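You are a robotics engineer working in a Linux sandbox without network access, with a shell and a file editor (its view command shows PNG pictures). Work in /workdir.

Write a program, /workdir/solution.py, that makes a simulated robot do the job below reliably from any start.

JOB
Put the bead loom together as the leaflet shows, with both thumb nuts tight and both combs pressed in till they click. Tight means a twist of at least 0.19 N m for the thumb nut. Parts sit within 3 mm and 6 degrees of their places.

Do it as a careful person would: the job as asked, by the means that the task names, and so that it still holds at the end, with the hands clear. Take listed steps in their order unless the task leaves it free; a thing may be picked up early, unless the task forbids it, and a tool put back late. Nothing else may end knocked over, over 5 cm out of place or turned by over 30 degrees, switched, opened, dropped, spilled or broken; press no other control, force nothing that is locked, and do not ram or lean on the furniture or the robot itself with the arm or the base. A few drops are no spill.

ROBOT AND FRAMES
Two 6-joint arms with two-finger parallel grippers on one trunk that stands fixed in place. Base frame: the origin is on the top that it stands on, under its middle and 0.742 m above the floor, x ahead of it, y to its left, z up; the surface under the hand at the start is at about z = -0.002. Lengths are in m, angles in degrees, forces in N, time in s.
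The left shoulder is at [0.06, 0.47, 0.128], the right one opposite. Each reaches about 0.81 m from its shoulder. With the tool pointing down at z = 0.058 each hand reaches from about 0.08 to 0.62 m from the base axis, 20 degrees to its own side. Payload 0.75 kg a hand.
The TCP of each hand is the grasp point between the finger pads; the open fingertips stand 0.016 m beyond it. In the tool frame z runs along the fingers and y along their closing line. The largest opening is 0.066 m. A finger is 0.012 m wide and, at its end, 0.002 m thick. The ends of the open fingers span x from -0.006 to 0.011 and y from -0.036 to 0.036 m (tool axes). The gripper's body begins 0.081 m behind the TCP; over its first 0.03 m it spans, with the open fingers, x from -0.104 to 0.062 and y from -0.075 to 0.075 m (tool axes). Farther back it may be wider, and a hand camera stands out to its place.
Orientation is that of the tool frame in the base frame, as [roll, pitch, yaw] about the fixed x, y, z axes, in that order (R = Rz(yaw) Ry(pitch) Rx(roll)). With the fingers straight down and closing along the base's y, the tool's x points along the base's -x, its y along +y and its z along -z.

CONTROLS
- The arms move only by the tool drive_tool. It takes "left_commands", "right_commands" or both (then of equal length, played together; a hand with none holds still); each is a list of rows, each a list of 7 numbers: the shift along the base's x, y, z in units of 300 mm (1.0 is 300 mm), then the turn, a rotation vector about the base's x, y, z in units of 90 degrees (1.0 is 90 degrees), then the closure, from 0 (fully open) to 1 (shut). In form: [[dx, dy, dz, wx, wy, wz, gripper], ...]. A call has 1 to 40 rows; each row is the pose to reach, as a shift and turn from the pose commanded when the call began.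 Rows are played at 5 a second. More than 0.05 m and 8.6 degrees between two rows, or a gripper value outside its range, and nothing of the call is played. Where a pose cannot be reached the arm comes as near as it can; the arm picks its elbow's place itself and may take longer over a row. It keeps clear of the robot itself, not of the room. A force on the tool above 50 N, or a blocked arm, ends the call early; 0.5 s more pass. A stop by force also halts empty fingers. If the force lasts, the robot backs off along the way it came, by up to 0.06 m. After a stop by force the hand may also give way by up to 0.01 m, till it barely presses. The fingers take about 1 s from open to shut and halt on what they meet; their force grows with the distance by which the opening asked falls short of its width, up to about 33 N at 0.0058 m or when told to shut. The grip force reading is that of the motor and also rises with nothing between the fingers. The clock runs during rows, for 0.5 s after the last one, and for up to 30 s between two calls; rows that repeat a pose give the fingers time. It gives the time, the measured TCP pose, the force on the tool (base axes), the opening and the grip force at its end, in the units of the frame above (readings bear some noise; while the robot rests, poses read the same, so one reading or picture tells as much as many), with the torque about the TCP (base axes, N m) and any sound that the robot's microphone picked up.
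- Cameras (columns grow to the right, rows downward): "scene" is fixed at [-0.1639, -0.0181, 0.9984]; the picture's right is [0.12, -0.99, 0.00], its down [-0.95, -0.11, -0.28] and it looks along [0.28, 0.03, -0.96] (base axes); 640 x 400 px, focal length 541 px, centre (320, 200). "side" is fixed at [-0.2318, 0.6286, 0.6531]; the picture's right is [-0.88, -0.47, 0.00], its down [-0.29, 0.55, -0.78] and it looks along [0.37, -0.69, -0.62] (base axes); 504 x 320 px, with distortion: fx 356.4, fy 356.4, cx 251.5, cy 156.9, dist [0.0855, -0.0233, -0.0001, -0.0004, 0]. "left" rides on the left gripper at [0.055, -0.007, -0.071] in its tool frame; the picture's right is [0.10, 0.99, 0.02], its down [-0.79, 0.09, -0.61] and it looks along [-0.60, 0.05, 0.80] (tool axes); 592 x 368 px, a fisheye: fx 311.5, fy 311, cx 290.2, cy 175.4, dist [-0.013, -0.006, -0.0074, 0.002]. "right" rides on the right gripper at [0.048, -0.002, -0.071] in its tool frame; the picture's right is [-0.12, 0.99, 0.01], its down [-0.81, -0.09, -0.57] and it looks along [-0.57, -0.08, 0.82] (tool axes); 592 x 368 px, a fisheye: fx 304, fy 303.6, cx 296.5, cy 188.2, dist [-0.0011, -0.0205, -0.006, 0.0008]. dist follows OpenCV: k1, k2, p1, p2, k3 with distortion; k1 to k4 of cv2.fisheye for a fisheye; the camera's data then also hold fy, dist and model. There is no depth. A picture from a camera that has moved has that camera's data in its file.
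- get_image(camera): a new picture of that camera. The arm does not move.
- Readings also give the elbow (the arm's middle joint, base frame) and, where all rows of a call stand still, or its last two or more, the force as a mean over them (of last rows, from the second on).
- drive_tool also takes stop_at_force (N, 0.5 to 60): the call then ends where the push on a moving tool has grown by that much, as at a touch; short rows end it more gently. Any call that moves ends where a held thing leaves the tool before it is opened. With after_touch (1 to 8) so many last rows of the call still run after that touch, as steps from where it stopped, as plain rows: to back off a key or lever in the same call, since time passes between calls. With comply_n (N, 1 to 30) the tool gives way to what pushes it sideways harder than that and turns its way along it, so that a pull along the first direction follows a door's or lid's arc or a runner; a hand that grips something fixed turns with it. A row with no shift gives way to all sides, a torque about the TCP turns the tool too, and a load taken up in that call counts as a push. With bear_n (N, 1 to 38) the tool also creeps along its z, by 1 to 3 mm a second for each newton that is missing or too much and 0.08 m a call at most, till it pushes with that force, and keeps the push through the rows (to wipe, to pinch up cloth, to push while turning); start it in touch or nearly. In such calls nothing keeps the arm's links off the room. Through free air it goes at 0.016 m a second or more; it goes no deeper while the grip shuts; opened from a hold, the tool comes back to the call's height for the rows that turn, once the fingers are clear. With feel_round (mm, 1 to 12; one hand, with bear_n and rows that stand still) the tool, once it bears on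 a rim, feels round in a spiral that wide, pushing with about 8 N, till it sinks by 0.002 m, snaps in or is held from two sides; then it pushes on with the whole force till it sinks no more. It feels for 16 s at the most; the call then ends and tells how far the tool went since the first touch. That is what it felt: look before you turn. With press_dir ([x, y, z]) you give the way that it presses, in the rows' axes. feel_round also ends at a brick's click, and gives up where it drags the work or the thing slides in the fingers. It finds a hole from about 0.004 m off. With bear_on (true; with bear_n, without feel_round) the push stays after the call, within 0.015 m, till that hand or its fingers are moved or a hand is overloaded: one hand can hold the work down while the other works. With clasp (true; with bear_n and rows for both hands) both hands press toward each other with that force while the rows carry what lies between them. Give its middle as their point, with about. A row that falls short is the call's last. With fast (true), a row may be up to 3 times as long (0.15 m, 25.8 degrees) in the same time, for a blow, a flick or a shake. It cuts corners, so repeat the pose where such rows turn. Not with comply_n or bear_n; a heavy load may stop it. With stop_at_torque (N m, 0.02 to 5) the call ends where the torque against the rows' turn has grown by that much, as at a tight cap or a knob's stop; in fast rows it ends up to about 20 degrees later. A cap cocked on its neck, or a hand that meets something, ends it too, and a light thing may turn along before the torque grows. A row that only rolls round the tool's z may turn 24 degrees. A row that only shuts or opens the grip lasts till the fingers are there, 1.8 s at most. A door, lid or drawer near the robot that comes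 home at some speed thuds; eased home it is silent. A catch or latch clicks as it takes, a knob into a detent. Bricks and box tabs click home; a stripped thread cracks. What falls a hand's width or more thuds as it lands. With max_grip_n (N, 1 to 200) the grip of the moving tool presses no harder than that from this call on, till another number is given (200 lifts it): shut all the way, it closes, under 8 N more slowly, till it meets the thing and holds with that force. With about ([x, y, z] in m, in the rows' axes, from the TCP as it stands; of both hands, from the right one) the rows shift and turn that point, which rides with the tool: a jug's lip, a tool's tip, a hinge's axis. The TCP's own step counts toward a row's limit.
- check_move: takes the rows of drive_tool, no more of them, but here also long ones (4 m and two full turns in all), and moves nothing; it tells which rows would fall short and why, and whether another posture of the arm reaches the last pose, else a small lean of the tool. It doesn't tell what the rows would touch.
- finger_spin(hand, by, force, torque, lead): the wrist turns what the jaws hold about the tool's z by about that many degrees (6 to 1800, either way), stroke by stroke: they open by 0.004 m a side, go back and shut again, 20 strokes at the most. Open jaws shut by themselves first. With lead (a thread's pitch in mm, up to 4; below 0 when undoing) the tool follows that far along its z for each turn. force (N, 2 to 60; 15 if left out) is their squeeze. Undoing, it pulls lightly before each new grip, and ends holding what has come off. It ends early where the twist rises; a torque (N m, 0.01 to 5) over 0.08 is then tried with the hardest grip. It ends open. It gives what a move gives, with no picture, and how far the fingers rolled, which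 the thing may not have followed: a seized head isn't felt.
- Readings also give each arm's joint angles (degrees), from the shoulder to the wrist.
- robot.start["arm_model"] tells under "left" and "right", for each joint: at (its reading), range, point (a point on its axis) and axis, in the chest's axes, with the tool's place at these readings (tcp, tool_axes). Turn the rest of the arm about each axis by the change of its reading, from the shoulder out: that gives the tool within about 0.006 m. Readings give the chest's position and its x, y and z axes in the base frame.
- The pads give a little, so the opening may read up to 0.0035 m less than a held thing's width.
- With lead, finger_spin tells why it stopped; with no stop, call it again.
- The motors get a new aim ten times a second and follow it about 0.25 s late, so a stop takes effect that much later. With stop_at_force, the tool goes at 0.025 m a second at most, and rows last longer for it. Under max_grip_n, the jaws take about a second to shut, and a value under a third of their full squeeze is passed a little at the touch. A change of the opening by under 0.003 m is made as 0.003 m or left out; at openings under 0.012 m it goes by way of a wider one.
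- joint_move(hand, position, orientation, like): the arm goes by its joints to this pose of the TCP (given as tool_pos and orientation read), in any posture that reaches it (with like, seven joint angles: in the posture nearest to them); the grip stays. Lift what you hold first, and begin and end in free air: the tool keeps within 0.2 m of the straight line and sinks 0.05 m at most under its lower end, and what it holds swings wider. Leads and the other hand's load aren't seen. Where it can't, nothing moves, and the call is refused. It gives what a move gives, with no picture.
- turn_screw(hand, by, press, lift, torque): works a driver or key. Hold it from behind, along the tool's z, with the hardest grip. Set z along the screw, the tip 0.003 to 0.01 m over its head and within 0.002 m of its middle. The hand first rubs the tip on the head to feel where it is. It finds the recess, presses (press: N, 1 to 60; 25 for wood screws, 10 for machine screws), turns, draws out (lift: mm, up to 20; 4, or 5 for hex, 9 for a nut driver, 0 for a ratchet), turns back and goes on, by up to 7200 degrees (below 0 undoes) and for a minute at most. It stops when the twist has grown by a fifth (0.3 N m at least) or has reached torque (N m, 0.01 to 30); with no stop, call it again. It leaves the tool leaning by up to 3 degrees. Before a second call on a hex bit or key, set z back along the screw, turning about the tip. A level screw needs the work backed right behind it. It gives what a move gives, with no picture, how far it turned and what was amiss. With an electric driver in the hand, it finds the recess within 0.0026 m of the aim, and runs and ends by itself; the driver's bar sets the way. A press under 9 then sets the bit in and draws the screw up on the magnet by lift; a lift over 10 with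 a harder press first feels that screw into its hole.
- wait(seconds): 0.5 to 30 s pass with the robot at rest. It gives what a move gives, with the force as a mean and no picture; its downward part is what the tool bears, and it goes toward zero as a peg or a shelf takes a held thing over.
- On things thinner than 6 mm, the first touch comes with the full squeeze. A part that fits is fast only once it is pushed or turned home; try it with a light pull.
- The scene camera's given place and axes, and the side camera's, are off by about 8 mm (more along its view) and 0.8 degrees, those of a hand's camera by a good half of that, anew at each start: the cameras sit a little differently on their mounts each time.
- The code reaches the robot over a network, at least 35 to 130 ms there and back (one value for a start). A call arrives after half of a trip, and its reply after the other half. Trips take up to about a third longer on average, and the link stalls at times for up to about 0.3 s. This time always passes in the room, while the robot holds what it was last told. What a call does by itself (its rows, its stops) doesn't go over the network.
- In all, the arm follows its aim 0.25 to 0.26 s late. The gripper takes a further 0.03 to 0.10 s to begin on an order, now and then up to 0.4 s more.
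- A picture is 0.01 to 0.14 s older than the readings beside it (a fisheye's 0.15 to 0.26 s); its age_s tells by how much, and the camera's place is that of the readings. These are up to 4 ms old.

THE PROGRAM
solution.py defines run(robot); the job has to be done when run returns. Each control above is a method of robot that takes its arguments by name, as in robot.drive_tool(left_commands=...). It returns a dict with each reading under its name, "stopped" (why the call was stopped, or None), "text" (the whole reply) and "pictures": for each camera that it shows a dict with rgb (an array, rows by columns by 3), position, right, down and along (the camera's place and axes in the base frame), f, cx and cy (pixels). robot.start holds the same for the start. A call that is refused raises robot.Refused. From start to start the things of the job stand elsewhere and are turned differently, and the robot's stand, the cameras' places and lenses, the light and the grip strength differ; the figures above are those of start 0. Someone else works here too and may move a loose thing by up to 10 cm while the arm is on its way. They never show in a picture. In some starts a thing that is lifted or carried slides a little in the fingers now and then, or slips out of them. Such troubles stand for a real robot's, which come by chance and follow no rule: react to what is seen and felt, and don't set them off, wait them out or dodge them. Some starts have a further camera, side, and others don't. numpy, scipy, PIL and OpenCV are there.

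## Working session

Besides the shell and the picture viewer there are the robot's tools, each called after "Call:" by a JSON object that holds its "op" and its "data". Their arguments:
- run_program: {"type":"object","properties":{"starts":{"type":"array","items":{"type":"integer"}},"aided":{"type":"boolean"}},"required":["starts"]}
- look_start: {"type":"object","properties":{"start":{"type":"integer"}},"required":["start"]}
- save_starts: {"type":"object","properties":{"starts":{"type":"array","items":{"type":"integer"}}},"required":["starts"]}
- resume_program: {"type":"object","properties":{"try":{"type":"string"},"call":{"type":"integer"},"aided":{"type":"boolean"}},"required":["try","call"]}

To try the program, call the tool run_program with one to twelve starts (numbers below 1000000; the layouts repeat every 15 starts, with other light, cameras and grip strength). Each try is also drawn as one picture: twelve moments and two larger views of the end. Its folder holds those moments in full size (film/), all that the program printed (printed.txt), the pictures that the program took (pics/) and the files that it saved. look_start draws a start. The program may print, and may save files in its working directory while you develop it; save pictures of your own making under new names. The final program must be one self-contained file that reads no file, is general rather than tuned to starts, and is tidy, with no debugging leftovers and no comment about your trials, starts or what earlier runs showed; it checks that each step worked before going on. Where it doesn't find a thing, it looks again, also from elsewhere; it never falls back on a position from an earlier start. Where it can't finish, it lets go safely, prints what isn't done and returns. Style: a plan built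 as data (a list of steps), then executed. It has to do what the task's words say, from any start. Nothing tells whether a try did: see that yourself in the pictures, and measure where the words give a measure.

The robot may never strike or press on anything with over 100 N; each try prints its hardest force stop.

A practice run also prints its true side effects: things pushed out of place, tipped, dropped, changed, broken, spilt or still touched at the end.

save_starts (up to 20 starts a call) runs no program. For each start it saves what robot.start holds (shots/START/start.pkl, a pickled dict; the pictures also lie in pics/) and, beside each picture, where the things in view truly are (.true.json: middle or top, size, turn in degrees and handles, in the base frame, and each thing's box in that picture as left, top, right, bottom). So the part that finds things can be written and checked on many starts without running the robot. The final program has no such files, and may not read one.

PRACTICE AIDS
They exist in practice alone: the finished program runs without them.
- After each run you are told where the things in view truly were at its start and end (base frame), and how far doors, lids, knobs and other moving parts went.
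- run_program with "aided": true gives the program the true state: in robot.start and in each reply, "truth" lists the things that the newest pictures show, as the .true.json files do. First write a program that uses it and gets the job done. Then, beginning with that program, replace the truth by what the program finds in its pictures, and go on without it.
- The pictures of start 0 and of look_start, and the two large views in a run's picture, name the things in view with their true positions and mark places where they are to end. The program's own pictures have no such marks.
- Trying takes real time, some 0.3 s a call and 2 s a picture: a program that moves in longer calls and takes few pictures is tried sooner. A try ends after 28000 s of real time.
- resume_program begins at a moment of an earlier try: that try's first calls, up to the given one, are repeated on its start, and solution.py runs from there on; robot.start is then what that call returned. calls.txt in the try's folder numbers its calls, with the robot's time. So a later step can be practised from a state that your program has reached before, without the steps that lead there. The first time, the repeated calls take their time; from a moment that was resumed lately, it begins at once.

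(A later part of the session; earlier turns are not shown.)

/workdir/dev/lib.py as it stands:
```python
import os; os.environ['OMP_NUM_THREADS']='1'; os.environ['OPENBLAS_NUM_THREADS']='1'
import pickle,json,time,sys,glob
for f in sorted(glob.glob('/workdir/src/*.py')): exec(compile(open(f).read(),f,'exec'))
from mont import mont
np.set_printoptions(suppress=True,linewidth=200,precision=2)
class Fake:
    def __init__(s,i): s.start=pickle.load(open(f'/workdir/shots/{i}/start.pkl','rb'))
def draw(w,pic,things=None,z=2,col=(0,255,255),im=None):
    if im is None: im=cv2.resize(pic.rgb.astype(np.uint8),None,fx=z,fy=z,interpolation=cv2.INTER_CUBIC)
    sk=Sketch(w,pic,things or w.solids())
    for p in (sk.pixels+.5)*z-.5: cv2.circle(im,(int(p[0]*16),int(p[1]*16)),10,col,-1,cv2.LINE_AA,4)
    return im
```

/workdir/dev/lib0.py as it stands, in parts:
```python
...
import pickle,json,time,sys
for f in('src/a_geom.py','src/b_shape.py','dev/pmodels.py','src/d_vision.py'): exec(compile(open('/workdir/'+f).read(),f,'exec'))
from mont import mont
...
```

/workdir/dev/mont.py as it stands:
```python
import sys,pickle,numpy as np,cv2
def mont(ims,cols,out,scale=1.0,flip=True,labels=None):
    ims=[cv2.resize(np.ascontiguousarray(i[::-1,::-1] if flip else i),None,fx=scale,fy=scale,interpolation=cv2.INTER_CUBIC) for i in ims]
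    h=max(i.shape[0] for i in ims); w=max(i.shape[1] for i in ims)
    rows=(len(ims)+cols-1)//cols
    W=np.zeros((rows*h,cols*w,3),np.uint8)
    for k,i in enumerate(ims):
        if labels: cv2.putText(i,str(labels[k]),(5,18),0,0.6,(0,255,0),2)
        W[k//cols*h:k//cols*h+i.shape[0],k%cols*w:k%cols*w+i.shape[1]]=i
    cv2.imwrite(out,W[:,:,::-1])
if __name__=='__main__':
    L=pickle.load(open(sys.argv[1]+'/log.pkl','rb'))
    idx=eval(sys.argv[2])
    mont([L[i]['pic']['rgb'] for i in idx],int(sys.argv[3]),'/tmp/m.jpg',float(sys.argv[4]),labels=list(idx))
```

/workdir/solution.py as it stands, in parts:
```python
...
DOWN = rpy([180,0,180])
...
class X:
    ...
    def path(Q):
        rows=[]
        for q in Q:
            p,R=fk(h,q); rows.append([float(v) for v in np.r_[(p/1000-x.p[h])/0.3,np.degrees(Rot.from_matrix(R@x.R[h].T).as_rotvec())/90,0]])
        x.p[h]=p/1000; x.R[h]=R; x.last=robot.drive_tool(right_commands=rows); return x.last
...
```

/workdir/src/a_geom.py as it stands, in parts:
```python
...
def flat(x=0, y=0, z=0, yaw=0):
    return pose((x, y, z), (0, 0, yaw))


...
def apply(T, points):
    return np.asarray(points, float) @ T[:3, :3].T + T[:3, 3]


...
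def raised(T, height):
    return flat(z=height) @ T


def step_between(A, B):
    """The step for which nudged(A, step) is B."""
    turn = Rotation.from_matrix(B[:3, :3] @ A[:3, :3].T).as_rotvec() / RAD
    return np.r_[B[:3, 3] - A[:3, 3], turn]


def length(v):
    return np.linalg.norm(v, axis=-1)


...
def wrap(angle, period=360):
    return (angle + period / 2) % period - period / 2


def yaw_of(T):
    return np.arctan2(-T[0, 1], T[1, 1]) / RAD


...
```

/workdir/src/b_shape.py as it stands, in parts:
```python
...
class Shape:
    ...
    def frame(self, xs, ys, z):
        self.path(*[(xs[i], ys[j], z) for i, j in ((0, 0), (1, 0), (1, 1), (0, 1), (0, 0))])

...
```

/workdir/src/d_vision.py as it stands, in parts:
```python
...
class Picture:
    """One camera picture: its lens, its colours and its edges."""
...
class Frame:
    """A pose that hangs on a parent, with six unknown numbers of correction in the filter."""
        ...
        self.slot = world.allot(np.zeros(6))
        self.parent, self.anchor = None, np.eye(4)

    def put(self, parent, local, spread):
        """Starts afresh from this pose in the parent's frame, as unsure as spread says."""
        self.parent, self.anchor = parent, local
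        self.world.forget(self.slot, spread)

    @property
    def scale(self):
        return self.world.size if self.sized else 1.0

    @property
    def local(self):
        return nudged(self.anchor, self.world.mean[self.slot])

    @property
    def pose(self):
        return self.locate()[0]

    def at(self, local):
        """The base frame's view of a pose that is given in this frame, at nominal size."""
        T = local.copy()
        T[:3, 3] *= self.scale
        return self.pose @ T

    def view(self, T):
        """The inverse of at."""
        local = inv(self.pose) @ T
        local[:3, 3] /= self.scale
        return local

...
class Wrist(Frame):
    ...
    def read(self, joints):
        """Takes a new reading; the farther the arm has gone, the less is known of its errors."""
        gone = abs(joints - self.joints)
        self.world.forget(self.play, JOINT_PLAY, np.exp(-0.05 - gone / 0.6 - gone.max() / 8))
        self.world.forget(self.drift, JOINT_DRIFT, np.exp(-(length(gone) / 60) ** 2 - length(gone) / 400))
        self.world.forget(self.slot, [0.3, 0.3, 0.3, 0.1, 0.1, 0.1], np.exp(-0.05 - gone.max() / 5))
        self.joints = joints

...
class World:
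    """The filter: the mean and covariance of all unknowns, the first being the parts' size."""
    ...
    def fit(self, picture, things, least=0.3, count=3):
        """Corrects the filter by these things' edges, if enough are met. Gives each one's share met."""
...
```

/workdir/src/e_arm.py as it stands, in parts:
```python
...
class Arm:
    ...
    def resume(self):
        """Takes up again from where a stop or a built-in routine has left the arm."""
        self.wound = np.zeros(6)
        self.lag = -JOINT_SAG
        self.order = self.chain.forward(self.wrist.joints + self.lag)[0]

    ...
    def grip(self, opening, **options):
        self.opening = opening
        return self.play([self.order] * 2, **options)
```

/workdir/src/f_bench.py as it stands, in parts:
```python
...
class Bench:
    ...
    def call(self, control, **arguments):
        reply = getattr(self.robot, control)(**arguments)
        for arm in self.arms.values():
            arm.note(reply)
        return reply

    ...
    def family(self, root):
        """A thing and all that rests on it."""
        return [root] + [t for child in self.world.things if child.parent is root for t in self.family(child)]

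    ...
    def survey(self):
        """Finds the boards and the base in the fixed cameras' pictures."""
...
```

```bash
cd /workdir; df -h . | tail -1; python3 - <<'E'
s=open('src/d_vision.py').read()
s=s.replace('''    @property
    def scale(self):''','''    def loosen(self, spread, pivot=(0, 0, 0)):
        """Allows for a move of unknown size; its turn is about the pivot, a point of this frame."""
        mix = np.eye(6)
        mix[:3, 3:] = RAD * np.cross(np.eye(3), self.local[:3, :3] @ np.multiply(pivot, self.scale))
        self.world.cov[self.slot, self.slot] += mix @ np.diag(np.square(spread)) @ mix.T

    @property
    def scale(self):''')
open('src/d_vision.py','w').write(s)
E
cat > src/g_job.py <<'E'


# ---------------------------------------------------------------- the steps

class Job(Bench):
    def log(self, *a):  #DEV
        pass  #DEV

    def look(self, arm):
        picture = self.picture(arm.side)
        self.world.fit(picture, self.family(self.base) + self.family(self.boards[arm.side]))
        for part in self.parts.values():
            if part.parent is arm.wrist:
                self.world.fit(picture, [part])

    def seat_of(self, side, kind):
        if kind == "end":
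            return self.base, flat(END_MIDDLE * SIDES[side], 0, BASE_TOP, 90 - 90 * SIDES[side])
        if kind == "spool":
            return self.base, flat(z=BASE_TOP)
        spot = {"nut": (STUD - END_MIDDLE, 0, FOOT_TOP), "comb": (SLOT, 0, POST_TOP - 12), "roller": (43.7, 0, 35.2)}
        return self.parts[side, "end"], flat(*spot[kind])

    def pick(self, side, kind):
        arm, part = self.arms[side], self.parts[side, kind]
        yaw = yaw_of(self.boards[side].pose) - arm.sign * {"end": 90, "comb": 90, "nut": 45, "roller": 0, "spool": 90}[kind]

        def goal():
            return flat(*part.at(pose(part.kind.grip))[:3, 3], yaw) @ DOWN @ flat(0 if kind == "nut" else -4, 0, -FINGERTIP)
        arm.opening = FULL_OPENING
        over = goal()
        over[2, 3] = 140
        arm.go(raised(arm.pose, max(0, 140 - arm.pose[2, 3])), over, raised(goal(), 50))
        self.look(arm)
        arm.opening = part.kind.width + 18
        arm.go(raised(goal(), 25), pace=10)
        self.look(arm)
        arm.go(raised(goal(), 8), pace=6)
        for _ in range(4):
            arm.go(goal(), pace=4)
            miss = step_between(arm.pose, goal())
            self.log("pick miss", miss)
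            if length(miss[:3]) < 1.2:
                break
            arm.go(raised(goal(), 8), free=False, rest=0)
        self.look(arm)
        self.log("pick miss seen", step_between(arm.pose, goal()))
        arm.grip(0)
        local = inv(arm.pose) @ part.pose
        local[1, 3] -= apply(local, np.multiply(part.kind.grip, part.scale))[1]
        self.boards[side].loosen([1, 1, 0, 0, 0, 0.5])
        part.put(arm.wrist, local, np.zeros(6))
        part.loosen([1, 0.4, 1, 1, 1.5, 1.5], part.kind.grip)
        self.look(arm)
        arm.go(raised(arm.pose, 15), pace=5, free=False)
        arm.go(raised(arm.pose, 20), pace=10)
        part.loosen([1, 0.4, 1, 1, 1.5, 1.5], part.kind.grip)
        self.look(arm)
        self.log("in hand", step_between(local, part.local))

    def place(self, side, kind):
        arm, part = self.arms[side], self.parts[side, kind]
        holder, seat = self.seat_of(side, kind)
        entry = part.kind.entry * part.scale

        def goal(height=0):
            yaw = yaw_of(self.base.pose) - 90 - (90 * arm.sign if kind == "nut" else 0)
            turn = wrap(yaw - yaw_of(holder.at(seat) @ inv(part.local)))
            if part.kind.period:
                turn -= wrap(turn, part.kind.period)
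            return raised(holder.at(seat) @ flat(yaw=turn) @ inv(part.local), height)

        def off():
            return step_between(goal() @ part.local, part.pose)
        high = goal(entry + 15) if kind == "end" else goal(max(entry + 15, 105 - holder.at(seat)[2, 3]))
        arm.go(raised(arm.pose, max(0, high[2, 3] - arm.pose[2, 3])), high, goal(entry + 15) @ flat(-25 if kind == "end" else -5))
        self.look(arm)
        for _ in range(5):
            arm.go(goal(entry + 13), free=False, rest=0)
            arm.go(goal(entry + 3), pace=4)
            self.log("before look", off())
            self.look(arm)
            self.log("hover", off())
            if length(off()[:2]) < 0.7 and abs(off()[5]) < 0.5:
                break
        for attempt in range(4):
            arm.go(goal(entry - 5), pace=2, free=False)
            self.log("touch", off())
            self.look(arm)
            self.log("seen", off())
            if off()[2] < entry - 3 or kind == "nut":
                break
            self.call("drive_tool", **{side + "_commands": [[0] * 6 + [1]] * 5}, bear_n=4, feel_round=3)
            arm.resume()
            self.base.loosen([1, 1, 0, 0, 0, 0.5])
            part.loosen([1, 0.4, 1, 1, 1.5, 1.5], part.kind.grip)
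            self.look(arm)
            self.log("felt", off())
            if off()[2] < entry - 3:
                break
            arm.go(goal(entry + 13), rest=0)
            arm.go(goal(entry + 3), pace=4)
        if kind == "nut":
            for _ in range(3):
                reply = self.call("finger_spin", hand=side, by=1440, force=15, torque=0.26, lead=1)
                arm.resume()
                self.picture(side)
                if "twist" in reply["text"] or "torque" in reply["text"]:
                    break
        else:
            arm.go(goal(-3), pace=3, free=False)
            self.base.loosen([1, 1, 0, 0, 0, 0.5])
            self.look(arm)
            self.log("down", off())
            if kind == "comb":
                for force in (12, 22, 34):
                    reply = self.call("drive_tool", **{side + "_commands": [[0] * 6 + [1]] * 12}, bear_n=force)
                    self.log("pressed", off())
                    if "click" in reply["text"]:
                        break
                self.look(arm)
                self.log("pressed", off())
                arm.resume()
        arm.grip(part.kind.width + 10)
        part.put(holder, holder.view(part.pose) if kind != "nut" else seat, [1, 1, 2, 1, 1, 1])
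        self.base.loosen([2, 2, 0, 0, 0, 2])
        arm.go(raised(arm.pose, 30), pace=8, free=False)
        arm.opening = FULL_OPENING
        arm.go(raised(arm.pose, 20), pace=8)
        self.look(arm)
        self.log("seated", step_between(seat, part.local))
        arm.go(raised(arm.pose, 150 - arm.pose[2, 3]), flat(200, 250 * arm.sign, 160) @ DOWN)


def run(robot):
    job = Job(robot)
    job.survey()
    for side, arm in job.arms.items():
        arm.go(raised(job.boards[side].pose, 190) @ flat(20, 0, 0, -45 * arm.sign) @ DOWN)
        job.look(arm)
    for kind in KINDS:
        for side in SIDES:
            if (side, kind) in job.parts:
                job.log("STEP", side, kind)
                job.pick(side, kind)
                job.place(side, kind)
E
cat > dev/hook.py <<'E'


# ---- development logging
import pickle as _pk, time as _tm, traceback as _tb
np.set_printoptions(suppress=True,linewidth=200,precision=2)
_T=[]; _S=[]; _G={'n':0,'truth':None,'t':0}
def _log(self,*a): _T.append('    # '+' '.join(str(np.round(x,2)) if isinstance(x,(float,np.floating)) else str(x) for x in a))
Job.log=_log
class _Rec:
    def __init__(s,r): s.r=r; s.start=r.start; s.Refused=r.Refused; s.seen={}; s.truth(r.start,True)
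    def truth(s,o,quiet=False):
        for t in o.get('truth') or []:
            k=(t['name'],tuple(t['centre']),t['yaw'],t['tilt'])
            if k not in s.seen and not quiet: _T.append(f"      TRUE {k}")
            s.seen[k]=1
    def __getattr__(s,name):
        def f(**k):
            _G['n']+=1; h=k.get('hand') or ('left' if 'left_commands' in k else 'right')
            a={x:(len(v) if x.endswith('commands') else v) for x,v in k.items()}
            try: o=getattr(s.r,name)(**k)
            except Exception as e: _T.append(f"{_G['n']} {name} {a} REFUSED {e}"); raise
            if name=='get_image': _T.append(f"{_G['n']} image {k['camera']} pic {len(_S)}"); _S.append(dict(data={x:v for x,v in o['pictures'][k['camera']].items() if x!='rgb'},cam=k['camera'],fits=[]))
            else:
                extra=[l for l in o['text'].split('\n') if not l.startswith(('time','left_','right_','chest','left joints','right joints'))]
                _G['t']=o.get('time',_G['t']); a=' '.join(f"{x.replace('_commands','')}={v}" for x,v in a.items())
                _T.append(f"{_G['n']} {name.replace('drive_tool','')} {a} t={o.get('time')} p={o.get(h+'_tool_pos')} F={o.get(h+'_contact_force')} Mz={o.get(h+'_moment',[0]*3)[2]} w={o.get(h+'_grip_width')} {o['stopped'] or ''} {extra or ''}")
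            s.truth(o); return o
        return f
def _frames(w):
    F=list(w.things)+list(w.cameras.values())
    for f in F:
        if f.parent and f.parent not in F: F.append(f.parent)
    return F
def _state(w,cov):
    return dict(mean=w.mean.copy(),cov=np.linalg.cholesky(w.cov+1e-10*np.eye(len(w.cov)))[np.tril_indices(len(w.cov))].astype(np.float32) if cov else None,
        frames={f.slot.start:(f.parent.slot.start if f.parent else None,f.anchor.copy(),getattr(f,'joints',None)) for f in _frames(w)})
_fit=World.fit
def _fit2(w,picture,things,*a,**k):
    first=bool(_S) and not _S[-1]['fits']; before=_state(w,first); t=_tm.time()
    r=_fit(w,picture,things,*a,**k)
    if _S and len(_S[-1]['fits'])<4: _S[-1]['fits'].append(([f.name for f in things],before))
    if _S: _S[-1]['after']=_state(w,False)
    _T.append(f"      fit {r[0]:.2f} chi {r[3]:.0f} s={w.size:.3f} "+' '.join(f"{f.name.replace('right ','R').replace('left ','L')}:{s:.2f}/{n:.0f}" for f,s,n in zip(things,r[1],r[2]) if n>3)+f" ({_tm.time()-t:.1f}s)")
    return r
World.fit=_fit2
_run=run
def run(robot):
    t=_tm.time()
    try: _run(_Rec(robot))
    except Exception: _T.append(_tb.format_exc()); print(_T[-1][-600:])
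    finally:
        open('trace.txt','w').write('\n'.join(_T)+'\n')
        st={k:v for k,v in robot.start.items() if k!='pictures'}; st['pictures']={c:{x:v for x,v in p.items() if x!='rgb'} for c,p in robot.start['pictures'].items()}
        _pk.dump((st,_S),open('snap.pkl','wb')); print('real',round(_tm.time()-t))
E
cat > build.sh <<'E'
#!/bin/bash
cd /workdir
if [ "$1" = final ]; then cat src/*.py | grep -v -e '#DEV' -e '\.log("' > solution.py; else cat src/*.py dev/hook.py > solution.py; fi
python3 -c "import solution"
E
chmod +x build.sh; ./build.sh
cat > dev/ov.py <<'E'
from lib import *
from PIL import Image
class Run:
    def __init__(s,run):
        s.dir=sorted(glob.glob(f'/workdir/runs/*{run}'))[-1]; s.start,s.S=pickle.load(open(s.dir+'/snap.pkl','rb'))
        for c,p in s.start['pictures'].items(): p['rgb']=np.array(Image.open(f'{s.dir}/pics/000_{c}.png').convert('RGB'))
        s.files=sorted((f for f in glob.glob(s.dir+'/pics/*.png') if '/000_' not in f),key=lambda f:int(os.path.basename(f).split('_')[0]))
        s.job=j=Job(s); s.w=w=j.world
        for c in('scene','side'):
            if len(w.mean)<len([x for x in s.S if 'after' in x][0]['after']['mean']): w.cameras[c]=Frame(w)
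        s.F={f.slot.start:f for f in w.things+list(w.cameras.values())+[j.table]+[a.wrist for a in j.arms.values()]}
        s.n={f.name:f for f in w.things}
    def pic(s,i): return Picture(s.S[i]['cam'],dict(s.S[i]['data'],rgb=np.array(Image.open(s.files[i]).convert('RGB'))))
    def load(s,st):
        w=s.w; w.mean=st['mean'].copy()
        if st['cov'] is not None:
            L=np.zeros((len(w.mean),)*2); L[np.tril_indices(len(L))]=st['cov']; w.cov=L@L.T
        for k,(p,a,q) in st['frames'].items():
            f=s.F[k]; f.parent=s.F.get(p); f.anchor=a
            if q is not None: f.joints=q; f.solved=None
    def after(s,i):
        while 'after' not in s.S[i]: i-=1
        s.load(s.S[i]['after'])
if __name__=='__main__':
    r=Run(sys.argv[1]); idx=list(eval(sys.argv[2])); ims=[]; mode=sys.argv[3] if len(sys.argv)>3 else ''
    for i in idx:
        p=r.pic(i)
        if 'after' in r.S[i] and 'r' not in mode:
            r.load(r.S[i]['fits'][0][1] if 'b' in mode else r.S[i]['after']); im=draw(r.w,p)
        else: im=cv2.resize(p.rgb.astype(np.uint8),None,fx=2,fy=2,interpolation=cv2.INTER_CUBIC)
        ims.append(im[60:500,300:880] if 'z' in mode else im)
    mont(ims,min(len(ims),3 if len(ims)!=4 else 2),'/tmp/m.jpg',1 if 'z' in mode else .55,labels=idx)
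E
```

```text
/dev/vda        252G  1.6G   80G   2% /
```

Call:
{"op": "run_program", "data": {"starts": [0], "aided": true}}

```text
start 0: the program ran to its end; ended at 449 s after 343 calls; force stops 11, the hardest at 73 N; side effects: none; picture: runs/005_start0/film.png
truly, at the start (base frame, m): loom base middle [0.138, 0.01, 0.024], turned -85.0 degrees; loom end middle [0.181, 0.246, 0.042], turned 8.0 degrees; roller middle [0.127, 0.32, 0.02], turned -82.0 degrees; loom end middle [0.236, -0.221, 0.042], turned 1.0 degrees; roller middle [0.194, -0.302, 0.02], turned -89.0 degrees; thread spool middle [0.283, -0.3, 0.031], turned -89.0 degrees; warp comb middle [0.056, 0.228, 0.022], turned 8.0 degrees; thumb nut middle [0.039, 0.307, 0.022], turned 98.0 degrees; warp comb middle [0.109, -0.223, 0.022], turned 1.0 degrees; thumb nut middle [0.105, -0.304, 0.022], turned 91.0 degrees; loom leaflet middle [0.421, 0.037, 0.13], turned -87.0 degrees; right loom parts board middle [0.193, -0.258, 0.008], turned -89.0 degrees; brooch back middle [0.361, 0.37, 0.033], turned -84.0 degrees; left loom parts board middle [0.134, 0.276, 0.008], turned -82.0 degrees; wire jig plate middle [0.451, -0.324, 0.006], turned -84.0 degrees; steel bench block middle [0.361, 0.37, 0.011], turned -84.0 degrees
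truly, at the end (base frame, m): loom base middle [0.14, 0.014, 0.024], turned -86.0 degrees; loom end middle [0.139, 0.276, 0.054], turned 98.0 degrees; roller middle [0.131, 0.32, 0.021], turned -82.0 degrees; loom end middle [0.146, -0.081, 0.05], turned -86.0 degrees; roller middle [0.15, -0.127, 0.06], turned -86.0 degrees; thread spool middle [0.14, 0.014, 0.039], turned -176.0 degrees; warp comb middle [0.056, 0.228, 0.022], turned 8.0 degrees; thumb nut middle [0.039, 0.307, 0.022], turned 98.0 degrees; warp comb middle [0.147, -0.088, 0.086], turned -86.0 degrees; thumb nut middle [0.131, -0.271, 0.017], turned -169.0 degrees; right loom parts board middle [0.193, -0.258, 0.008], turned -89.0 degrees; left loom parts board middle [0.134, 0.276, 0.008], turned -82.0 degrees; brooch back middle [0.361, 0.37, 0.033], turned -84.0 degrees; steel bench block middle [0.361, 0.37, 0.011], turned -84.0 degrees; wire jig plate middle [0.451, -0.324, 0.006], turned -84.0 degrees; loom leaflet middle [0.421, 0.037, 0.13], turned -87.0 degrees
real 430
```

```bash
cd /workdir && ls && wc -l src/* dev/* && cat src/g_job.py && cat src/e_arm.py
```

```text
build.sh
dev
pics
runs
shots
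solution.py
src
start0
  126 src/a_geom.py
   79 src/b_shape.py
  126 src/c_models.py
  325 src/d_vision.py
   82 src/e_arm.py
  103 src/f_bench.py
  146 src/g_job.py
   62 dev/ba.py
   32 dev/click.py
   58 dev/ek.py
   34 dev/explib.py
   49 dev/fing.py
   54 dev/hook.py
   24 dev/kin0.py
   34 dev/layout.py
   12 dev/lib.py
   34 dev/lib0.py
   14 dev/mont.py
   32 dev/ov.py
    0 dev/par.json
   11 dev/plot.py
   56 dev/pmodels.py
   19 dev/t1.py
   12 dev/t2.py
 1524 total


# ---------------------------------------------------------------- the steps

class Job(Bench):
    def log(self, *a):  #DEV
        pass  #DEV

    def look(self, arm):
        picture = self.picture(arm.side)
        self.world.fit(picture, self.family(self.base) + self.family(self.boards[arm.side]))
        for part in self.parts.values():
            if part.parent is arm.wrist:
                self.world.fit(picture, [part])

    def seat_of(self, side, kind):
        if kind == "end":
            return self.base, flat(END_MIDDLE * SIDES[side], 0, BASE_TOP, 90 - 90 * SIDES[side])
        if kind == "spool":
            return self.base, flat(z=BASE_TOP)
        spot = {"nut": (STUD - END_MIDDLE, 0, FOOT_TOP), "comb": (SLOT, 0, POST_TOP - 12), "roller": (43.7, 0, 35.2)}
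        return self.parts[side, "end"], flat(*spot[kind])

    def pick(self, side, kind):
        arm, part = self.arms[side], self.parts[side, kind]
        yaw = yaw_of(self.boards[side].pose) - arm.sign * {"end": 90, "comb": 90, "nut": 45, "roller": 0, "spool": 90}[kind]

        def goal():
            return flat(*part.at(pose(part.kind.grip))[:3, 3], yaw) @ DOWN @ flat(0 if kind == "nut" else -4, 0, -FINGERTIP)
        arm.opening = FULL_OPENING
        over = goal()
        over[2, 3] = 140
        arm.go(raised(arm.pose, max(0, 140 - arm.pose[2, 3])), over, raised(goal(), 50))
        self.look(arm)
        arm.opening = part.kind.width + 18
        arm.go(raised(goal(), 25), pace=10)
        self.look(arm)
        arm.go(raised(goal(), 8), pace=6)
        for _ in range(4):
            arm.go(goal(), pace=4)
            miss = step_between(arm.pose, goal())
            self.log("pick miss", miss)
            if length(miss[:3]) < 1.2:
                break
            arm.go(raised(goal(), 8), free=False, rest=0)
        self.look(arm)
        self.log("pick miss seen", step_between(arm.pose, goal()))
        arm.grip(0)
        local = inv(arm.pose) @ part.pose
        local[1, 3] -= apply(local, np.multiply(part.kind.grip, part.scale))[1]
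        self.boards[side].loosen([1, 1, 0, 0, 0, 0.5])
        part.put(arm.wrist, local, np.zeros(6))
        part.loosen([1, 0.4, 1, 1, 1.5, 1.5], part.kind.grip)
        self.look(arm)
        arm.go(raised(arm.pose, 15), pace=5, free=False)
        arm.go(raised(arm.pose, 20), pace=10)
        part.loosen([1, 0.4, 1, 1, 1.5, 1.5], part.kind.grip)
        self.look(arm)
        self.log("in hand", step_between(local, part.local))

    def place(self, side, kind):
        arm, part = self.arms[side], self.parts[side, kind]
        holder, seat = self.seat_of(side, kind)
        entry = part.kind.entry * part.scale

        def goal(height=0):
            yaw = yaw_of(self.base.pose) - 90 - (90 * arm.sign if kind == "nut" else 0)
            turn = wrap(yaw - yaw_of(holder.at(seat) @ inv(part.local)))
            if part.kind.period:
                turn -= wrap(turn, part.kind.period)
            return raised(holder.at(seat) @ flat(yaw=turn) @ inv(part.local), height)

        def off():
            return step_between(goal() @ part.local, part.pose)
        high = goal(entry + 15) if kind == "end" else goal(max(entry + 15, 105 - holder.at(seat)[2, 3]))
        arm.go(raised(arm.pose, max(0, high[2, 3] - arm.pose[2, 3])), high, goal(entry + 15) @ flat(-25 if kind == "end" else -5))
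        self.look(arm)
        for _ in range(5):
            arm.go(goal(entry + 13), free=False, rest=0)
            arm.go(goal(entry + 3), pace=4)
            self.log("before look", off())
            self.look(arm)
            self.log("hover", off())
            if length(off()[:2]) < 0.7 and abs(off()[5]) < 0.5:
                break
        for attempt in range(4):
            arm.go(goal(entry - 5), pace=2, free=False)
            self.log("touch", off())
            self.look(arm)
            self.log("seen", off())
            if off()[2] < entry - 3 or kind == "nut":
                break
            self.call("drive_tool", **{side + "_commands": [[0] * 6 + [1]] * 5}, bear_n=4, feel_round=3)
            arm.resume()
            self.base.loosen([1, 1, 0, 0, 0, 0.5])
            part.loosen([1, 0.4, 1, 1, 1.5, 1.5], part.kind.grip)
            self.look(arm)
            self.log("felt", off())
            if off()[2] < entry - 3:
                break
            arm.go(goal(entry + 13), rest=0)
            arm.go(goal(entry + 3), pace=4)
        if kind == "nut":
            for _ in range(3):
                reply = self.call("finger_spin", hand=side, by=1440, force=15, torque=0.26, lead=1)
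                arm.resume()
                self.picture(side)
                if "twist" in reply["text"] or "torque" in reply["text"]:
                    break
        else:
            arm.go(goal(-3), pace=3, free=False)
            self.base.loosen([1, 1, 0, 0, 0, 0.5])
            self.look(arm)
            self.log("down", off())
            if kind == "comb":
                for force in (12, 22, 34):
                    reply = self.call("drive_tool", **{side + "_commands": [[0] * 6 + [1]] * 12}, bear_n=force)
                    self.log("pressed", off())
                    if "click" in reply["text"]:
                        break
                self.look(arm)
                self.log("pressed", off())
                arm.resume()
        arm.grip(part.kind.width + 10)
        part.put(holder, holder.view(part.pose) if kind != "nut" else seat, [1, 1, 2, 1, 1, 1])
        self.base.loosen([2, 2, 0, 0, 0, 2])
        arm.go(raised(arm.pose, 30), pace=8, free=False)
        arm.opening = FULL_OPENING
        arm.go(raised(arm.pose, 20), pace=8)
        self.look(arm)
        self.log("seated", step_between(seat, part.local))
        arm.go(raised(arm.pose, 150 - arm.pose[2, 3]), flat(200, 250 * arm.sign, 160) @ DOWN)


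def run(robot):
    job = Job(robot)
    job.survey()
    for side, arm in job.arms.items():
        arm.go(raised(job.boards[side].pose, 190) @ flat(20, 0, 0, -45 * arm.sign) @ DOWN)
        job.look(arm)
    for kind in KINDS:
        for side in SIDES:
            if (side, kind) in job.parts:
                job.log("STEP", side, kind)
                job.pick(side, kind)
                job.place(side, kind)


# ---------------------------------------------------------------- moving

class Trouble(Exception):
    """A step did not work out."""


class Arm:
    """One arm, moved in true coordinates with its joints' friction and sag allowed for."""

    def __init__(self, bench, side):
        world, start = bench.world, bench.robot.start
        self.bench, self.side, self.sign = bench, side, SIDES[side]
        self.chain = Chain(start, side)
        self.wrist = Wrist(world, self.chain)
        self.order = read_pose(start, side)
        self.opening = FULL_OPENING
        self.lag, self.wound = np.zeros(6), np.zeros(6)
        self.width, self.force = FULL_OPENING, np.zeros(3)
        world.cameras[side] = Frame(world)
        mount = inv(self.order) @ Picture(side, start["pictures"][side]).given
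        world.cameras[side].put(self.wrist, mount, [3.5, 3, 5, 0.3, 0.3, 0.35])
        self.fingers = [Frame(world, finger_shape(sign), "finger") for sign in (-1, 1)]
        world.things += self.fingers

    @property
    def pose(self):
        return self.wrist.pose

    def note(self, reply):
        rough = np.array(reply[self.side + "_joint angles"])[self.chain.used]
        self.wrist.read(self.chain.solve(read_pose(reply, self.side), rough))
        self.width = reply[self.side + "_grip_width"] * 1000
        self.force = np.array(reply[self.side + "_contact_force"])
        for sign, finger in zip((-1, 1), self.fingers):
            finger.put(self.wrist, flat(y=sign * self.width / 2), [0, 0.05, 0, 0, 0, 0])

    def resume(self):
        """Takes up again from where a stop or a built-in routine has left the arm."""
        self.wound = np.zeros(6)
        self.lag = -JOINT_SAG
        self.order = self.chain.forward(self.wrist.joints + self.lag)[0]

    def play(self, orders, **options):
        """Sends these poses as rows, adding rows where two lie too far apart."""
        rows = []
        for a, b in zip([self.order] + orders, orders):
            step = step_between(a, b)
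            count = int(max(length(step[:3]) / 48, length(step[3:]) / 8.3)) + 1
            rows += [nudged(a, step * (i + 1) / count) for i in range(count)]
        closure = float(np.clip(1 - self.opening / FULL_OPENING, 0, 1))
        while rows:
            steps = [step_between(self.order, row) for row in rows[:40]]
            steps = list(itertools.takewhile(lambda step: length(step[3:]) < 165, steps))
            commands = [(step / np.repeat([300, 90], 3)).tolist() + [closure] for step in steps]
            reply = self.bench.call("drive_tool", **{self.side + "_commands": commands}, **options)
            self.order, rows = rows[len(steps) - 1], rows[len(steps):]
            if reply["stopped"]:
                self.resume()
                break
        return reply

    def go(self, *goals, pace=30, rest=1, free=True, **options):
        """Moves along straight lines at pace mm a row; a free move also learns the arm's lag."""
        here, joints, orders = self.pose, self.wrist.joints, []
        for goal in goals:
            step = step_between(here, goal)
            count = int(max(length(step[:3]) / pace, length(step[3:]) / 7)) + 1
            for i in range(count):
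                before, joints = joints, self.wrist.joints_for(nudged(here, step * (i + 1) / count), joints)
                self.wound = np.clip(self.wound + 8 * (joints - before), -JOINT_STICK, JOINT_STICK)
                orders.append(self.chain.forward(joints + self.lag + self.wound)[0])
            here = goal
        reply = self.play(orders + orders[-1:] * rest, **options)
        if free and not reply["stopped"]:
            self.lag = self.lag + 0.7 * (joints - self.wrist.joints)
        return reply

    def grip(self, opening, **options):
        self.opening = opening
        return self.play([self.order] * 2, **options)
```

```bash
cd /workdir && cat src/a_geom.py src/b_shape.py src/c_models.py
```

```text
"""Puts the bead loom together: ends, thumb nuts, combs, rollers and spool.

Edge models of the parts are fitted to the pictures. One Kalman filter holds the places of
all things, their common size and the errors of the cameras and arms. Lengths are in mm,
angles in degrees, and poses are 4 x 4 matrices in the base frame.
"""
import itertools

import cv2
import numpy as np
from scipy.spatial import ConvexHull
from scipy.spatial.transform import Rotation

SIDES = {"right": -1, "left": 1}
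RAD = np.pi / 180


# ---------------------------------------------------------------- geometry

def pose(shift=(0, 0, 0), turn=(0, 0, 0)):
    """The pose with this position and this rotation vector."""
    T = np.eye(4)
    T[:3, :3] = cv2.Rodrigues(np.asarray(turn, float) * RAD)[0]
    T[:3, 3] = shift
    return T


def flat(x=0, y=0, z=0, yaw=0):
    return pose((x, y, z), (0, 0, yaw))


def inv(T):
    return np.linalg.inv(T)


def apply(T, points):
    return np.asarray(points, float) @ T[:3, :3].T + T[:3, 3]


def nudged(T, step):
    """T shifted by step[:3] and turned about its own origin by step[3:], in the outer axes."""
    out = pose(turn=step[3:]) @ T
    out[:3, 3] = T[:3, 3] + step[:3]
    return out


def raised(T, height):
    return flat(z=height) @ T


def step_between(A, B):
    """The step for which nudged(A, step) is B."""
    turn = Rotation.from_matrix(B[:3, :3] @ A[:3, :3].T).as_rotvec() / RAD
    return np.r_[B[:3, 3] - A[:3, 3], turn]


def length(v):
    return np.linalg.norm(v, axis=-1)


def unit(v):
    return v / np.maximum(length(v), 1e-9)[..., None]


def wrap(angle, period=360):
    return (angle + period / 2) % period - period / 2


def yaw_of(T):
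    return np.arctan2(-T[0, 1], T[1, 1]) / RAD


def tilt_of(T):
    return np.arccos(np.clip(T[2, 2], -1, 1)) / RAD


def turn_twists(axes, points):
    """Twists (velocity at the origin, spin), one column for each degree about an axis."""
    return RAD * np.hstack([np.cross(points, axes), axes]).T


def free_twists(axes, origin):
    """Twists of the six numbers of a step that is taken at origin, along the columns of axes."""
    return np.hstack([np.vstack([axes, np.zeros((3, 3))]), turn_twists(axes.T, origin)])


def read_pose(reply, side):
    T = pose(np.multiply(reply[side + "_tool_pos"], 1000))
    T[:3, :3] = Rotation.from_euler("xyz", reply[side + "_orientation"], degrees=True).as_matrix()
    return T


class Chain:
    """The kinematics of one arm."""

    def __init__(self, start, side):
        model = start["arm_model"][side]
        chest = pose(np.multiply(start["chest position"], 1000))
        chest[:3, :3] = np.transpose(start["chest axes"])
        self.used = length(model["axis"]) > 0.5
        self.zero = np.array(model["at"])[self.used]
        self.limits = np.array(model["range"])[self.used]
        self.points = apply(chest, np.multiply(model["point"], 1000))[self.used]
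        self.axes = unit(np.array(model["axis"])[self.used]) @ chest[:3, :3].T
        self.tool = read_pose(start, side)

    def forward(self, joints):
        """The tool's pose and the twists of the joints."""
        T, axes, points = np.eye(4), [], []
        for angle, axis, point in zip(joints - self.zero, self.axes, self.points):
            axes.append(T[:3, :3] @ axis)
            points.append(apply(T, point))
            T = T @ pose(point, axis * angle) @ pose(-point)
        return T @ self.tool, turn_twists(np.array(axes), np.array(points))

    def solve(self, target, joints):
        """Joint angles for a pose, near the given ones."""
        joints = np.array(joints, float)
        for _ in range(40):
            T, twists = self.forward(joints)
            rates = np.vstack([twists[:3] + np.cross(twists[3:].T, T[:3, 3]).T, twists[3:] / RAD])
            step = np.linalg.solve(rates.T @ rates + 1e-4 * np.eye(6), rates.T @ step_between(T, target))
            joints += step / max(1, abs(step).max() / 20)
            if abs(step).max() < 1e-3:
                break
        return joints


# ---------------------------------------------------------------- shapes

class Shape:
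    """Convex solids, which hide things, and sampled edges, which a camera may see."""

    def __init__(self, spacing=1.5):
        self.spacing = spacing
        self.solids, self.corners, self.edges, self.rods = [], [], [], []

    def solid(self, corners):
        self.corners.append(np.array(corners, float))
        self.solids.append(np.unique(ConvexHull(corners).equations.round(5), axis=0))

    def path(self, *points):
        for a, b in zip(np.array(points[:-1], float), np.array(points[1:], float)):
            count = max(1, int(length(b - a) / self.spacing))
            along = (np.arange(count)[:, None] + 0.5) / count
            self.edges.append((a + along * (b - a), np.tile((b - a) / count, (count, 1))))

    def frame(self, xs, ys, z):
        self.path(*[(xs[i], ys[j], z) for i, j in ((0, 0), (1, 0), (1, 1), (0, 1), (0, 0))])

    def box(self, xs, ys, zs, edges=True):
        self.solid(list(itertools.product(xs, ys, zs)))
        if edges:
            for z in zs:
                self.frame(xs, ys, z)
            for x, y in itertools.product(xs, ys):
                self.path((x, y, zs[0]), (x, y, zs[1]))

    @staticmethod
    def circle(count, axis):
        angle = np.arange(count) * 2 * np.pi / count
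        return np.roll(np.c_[0 * angle, np.cos(angle), np.sin(angle)], axis, axis=1)

    def ring(self, centre, radius, axis=2):
        count = 16 if radius < 6 else 48
        out = self.circle(count, axis)
        steps = np.cross(np.eye(3)[axis], out) * radius * 2 * np.pi / count
        self.edges += zip(np.split(centre + out * radius, 4), np.split(steps, 4))

    def rod(self, a, b, radius, rims=(True, True)):
        a, b = np.array(a, float), np.array(b, float)
        axis = int(np.argmax(abs(b - a)))
        self.solid(np.vstack([end + radius * self.circle(16, axis) for end in (a, b)]))
        self.rods.append((a, b, radius))
        for end in itertools.compress((a, b), rims):
            self.ring(end, radius, axis)

    def outline(self, eye):
        """The edges as seen from eye: points, steps to their neighbours, and edge numbers."""
        edges = list(self.edges)
        for a, b, radius in self.rods:
            axis = unit(b - a)
            out = eye - a - axis * ((eye - a) @ axis)
            near = min(radius / max(length(out), 1e-6), 1)
            flanks = Shape()
            for sign in (-1, 1):
                aside = radius * (near * unit(out) + sign * np.sqrt(1 - near ** 2) * np.cross(axis, unit(out)))
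                flanks.path(a + aside, b + aside)
            edges += flanks.edges
        numbers = np.repeat(np.arange(len(edges)), [len(points) for points, _ in edges])
        return np.vstack([e[0] for e in edges]), np.vstack([e[1] for e in edges]), numbers

    def hides(self, eye, points, margin):
        """Which points lie behind the solids, grown by margin."""
        hidden = np.zeros(len(points), bool)
        for planes in self.solids:
            start = points @ planes[:, :3].T + planes[:, 3] - margin
            rate = (eye - points) @ planes[:, :3].T + 1e-12
            cut = -start / rate
            hidden |= np.where(rate < 0, cut, 0).max(1) < np.where(rate > 0, cut, 1).min(1)
        return hidden

    def distance(self, points):
        """A lower bound of each point's distance from the solids; below zero inside."""
        return np.min([(points @ planes[:, :3].T + planes[:, 3]).max(1) for planes in self.solids], axis=0)


# ---------------------------------------------------------------- the kit, at nominal size

DOWN = pose(turn=(0, 180, 0))
FINGERTIP = 16
FULL_OPENING = 66
BASE_TOP, BOARD_TOP, FOOT_TOP, POST_TOP = 17.8, 11.8, 7.6, 59.9
STUD, STUD_TOP, DOWEL, END_MIDDLE, SLOT = 50, 35.8, 120, 91, 6.3


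def base_shape():
    shape = Shape(4)
    shape.box((-149.9, 149.9), (-44.85, 44.85), (0, BASE_TOP - 0.5))
    shape.rod((0, 0, BASE_TOP), (0, 0, 46.6), 2.4)
    for sign in (-1, 1):
        shape.rod((sign * STUD, 0, BASE_TOP), (sign * STUD, 0, STUD_TOP - 0.6), 3)
        shape.rod((sign * DOWEL, 0, BASE_TOP), (sign * DOWEL, 0, 24.6), 2.85)
    return shape


def board_shape(sign):
    shape = Shape(4)
    shape.box((-119.8, 119.8), (-74.8, 74.8), (0, BOARD_TOP))
    shape.box((-88, -72), (-65 * sign, -5 * sign), (BOARD_TOP, 18))
    for side in (-1, 1):
        shape.box((-12, 12), (42 * sign + 9.3 * side, 42 * sign + 13.3 * side), (BOARD_TOP, 16.7))
    return shape


def end_shape():
    shape = Shape()
    front, back, cheek, notch = -0.8, 14.3, 45.4, 31.3
    shape.box((-56, 56), (-21.9, 21.9), (0, FOOT_TOP), edges=False)
    shape.box((front, back), (-28, 28), (0, POST_TOP), edges=False)
    shape.frame((front, back), (-28, 28), POST_TOP)
    shape.frame((SLOT - 3.05, SLOT + 3), (-24.05, 24.05), POST_TOP)
    shape.frame((-56, front), (-21.9, 21.9), FOOT_TOP)
    shape.ring((STUD - END_MIDDLE, 0, FOOT_TOP), 3.25)
    shape.ring((DOWEL - END_MIDDLE, 0, FOOT_TOP), 3.5)
    shape.path((front, -21.9, 0), (-56, -21.9, 0), (-56, 21.9, 0), (front, 21.9, 0))
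    shape.path((back, -22, FOOT_TOP), (56, -22, FOOT_TOP), (56, 22, FOOT_TOP), (back, 22, FOOT_TOP))
    shape.path((56, -28, 0), (56, 28, 0))
    for sign in (-1, 1):
        inner, outer = 22.1 * sign, 28 * sign
        for xs, top in (((back, 39.3), cheek), ((39.3, 48.1), notch), ((48.1, 56), cheek)):
            shape.box(xs, (inner, outer), (0, top), edges=False)
        for y in (inner, outer):
            shape.path((back, y, cheek), (39.3, y, cheek), (39.3, y, notch), (48.1, y, notch),
                       (48.1, y, cheek), (56, y, cheek), (56, y, FOOT_TOP))
        for x in (39.3, 48.1, 56):
            shape.path((x, inner, cheek), (x, outer, cheek))
        shape.path((front, outer, POST_TOP), (front, outer, 0), (56, outer, 0))
        shape.path((back, outer, POST_TOP), (back, outer, cheek))
        shape.path((-56, 21.9 * sign, 0), (-56, 21.9 * sign, FOOT_TOP))
    return shape


def nut_shape():
    shape = Shape()
    shape.rod((0, 0, 4.5), (0, 0, 14), 12.3)
    shape.rod((0, 0, 0), (0, 0, 4.5), 7.7)
    for z in (0, 14):
        shape.ring((0, 0, z), 3.6)
    return shape


def comb_shape():
    shape = Shape()
    shape.box((-2.4, 2.4), (-22.8, 22.8), (0, 16.5))
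    shape.box((-2.5, 2.5), (-22, 22), (16.5, 22), edges=False)
    shape.frame((-2.5, 2.5), (-22, 22), 22)
    return shape


def roller_shape():
    shape = Shape()
    shape.rod((0, -21.2, 0), (0, 21.2, 0), 9.85)
    for sign in (-1, 1):
        shape.rod((0, 21.2 * sign, 0), (0, 30 * sign, 0), 3.85, rims=(False, True))
    return shape


def spool_shape():
    shape = Shape()
    shape.rod((0, 0, 3), (0, 0, 36.9), 12.7)
    for face, inner in ((0, 3), (39.9, 36.9)):
        shape.rod((0, 0, face), (0, 0, inner), 14)
        shape.ring((0, 0, face), 2.85)
    return shape


def finger_shape(sign):
    """One finger in the tool's axes, its gripping face at y = 0."""
    shape, mirror = Shape(), np.array([1, sign, 1])
    tip = [(0.2, 0, FINGERTIP), (10.2, 0, FINGERTIP), (10.2, 1.35, FINGERTIP), (0.2, 1.35, FINGERTIP)]
    shape.path(*mirror * [(-12.3, 3.44, -18.6), *tip[:3], (15.8, 12, -10.6)])
    shape.solid(mirror * (tip + list(itertools.product((-25, 25), (7, 29.3), [-54]))))
    knuckle = ((6, -36), (30, -36), (42, -48), (42, -70), (6, -70))
    shape.solid(mirror * [(x, y, z) for x in (-5, 24) for y, z in knuckle])
    return shape


class Kind:
    """What is known of one kind of part.

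    home gives its pose on the left parts board; grip is the point between the fingertips and
    width the part's width there; entry is how far it goes down from first touch to its seat.
    """

    def __init__(self, shape, home, grip, width, entry, period):
        self.shape, self.home, self.grip, self.width, self.entry, self.period = shape, home, grip, width, entry, period


KINDS = {
    "end": Kind(end_shape(), (41, -35, BOARD_TOP, 0), (6.7, 0, 40), 15, 18, 360),
    "nut": Kind(nut_shape(), (-85, 42, 16, 0), (0, 0, 4), 25, 10, 0),
    "comb": Kind(comb_shape(), (-80, -35, BOARD_TOP, 0), (0, 0, 14), 5, 12, 180),
    "roller": Kind(roller_shape(), (0, 42, 21.8, 90), (0, 0, -5), 20, 14, 180),
    "spool": Kind(spool_shape(), (85, 42, BOARD_TOP, 0), (0, 0, 20), 27, 32, 0),
}

JOINT_DRIFT = np.array([0.3, 0.5, 0.6, 0.5, 0.6, 0.4])
JOINT_PLAY = np.array([0.15, 0.1, 0.1, 0.2, 0.2, 0.2])
JOINT_STICK = np.array([0.12, 0.85, 0.45, 0.15, 0.2, 0.15])
JOINT_SAG = np.array([0, 0.1, 0, 0, 0.6, 0])
```

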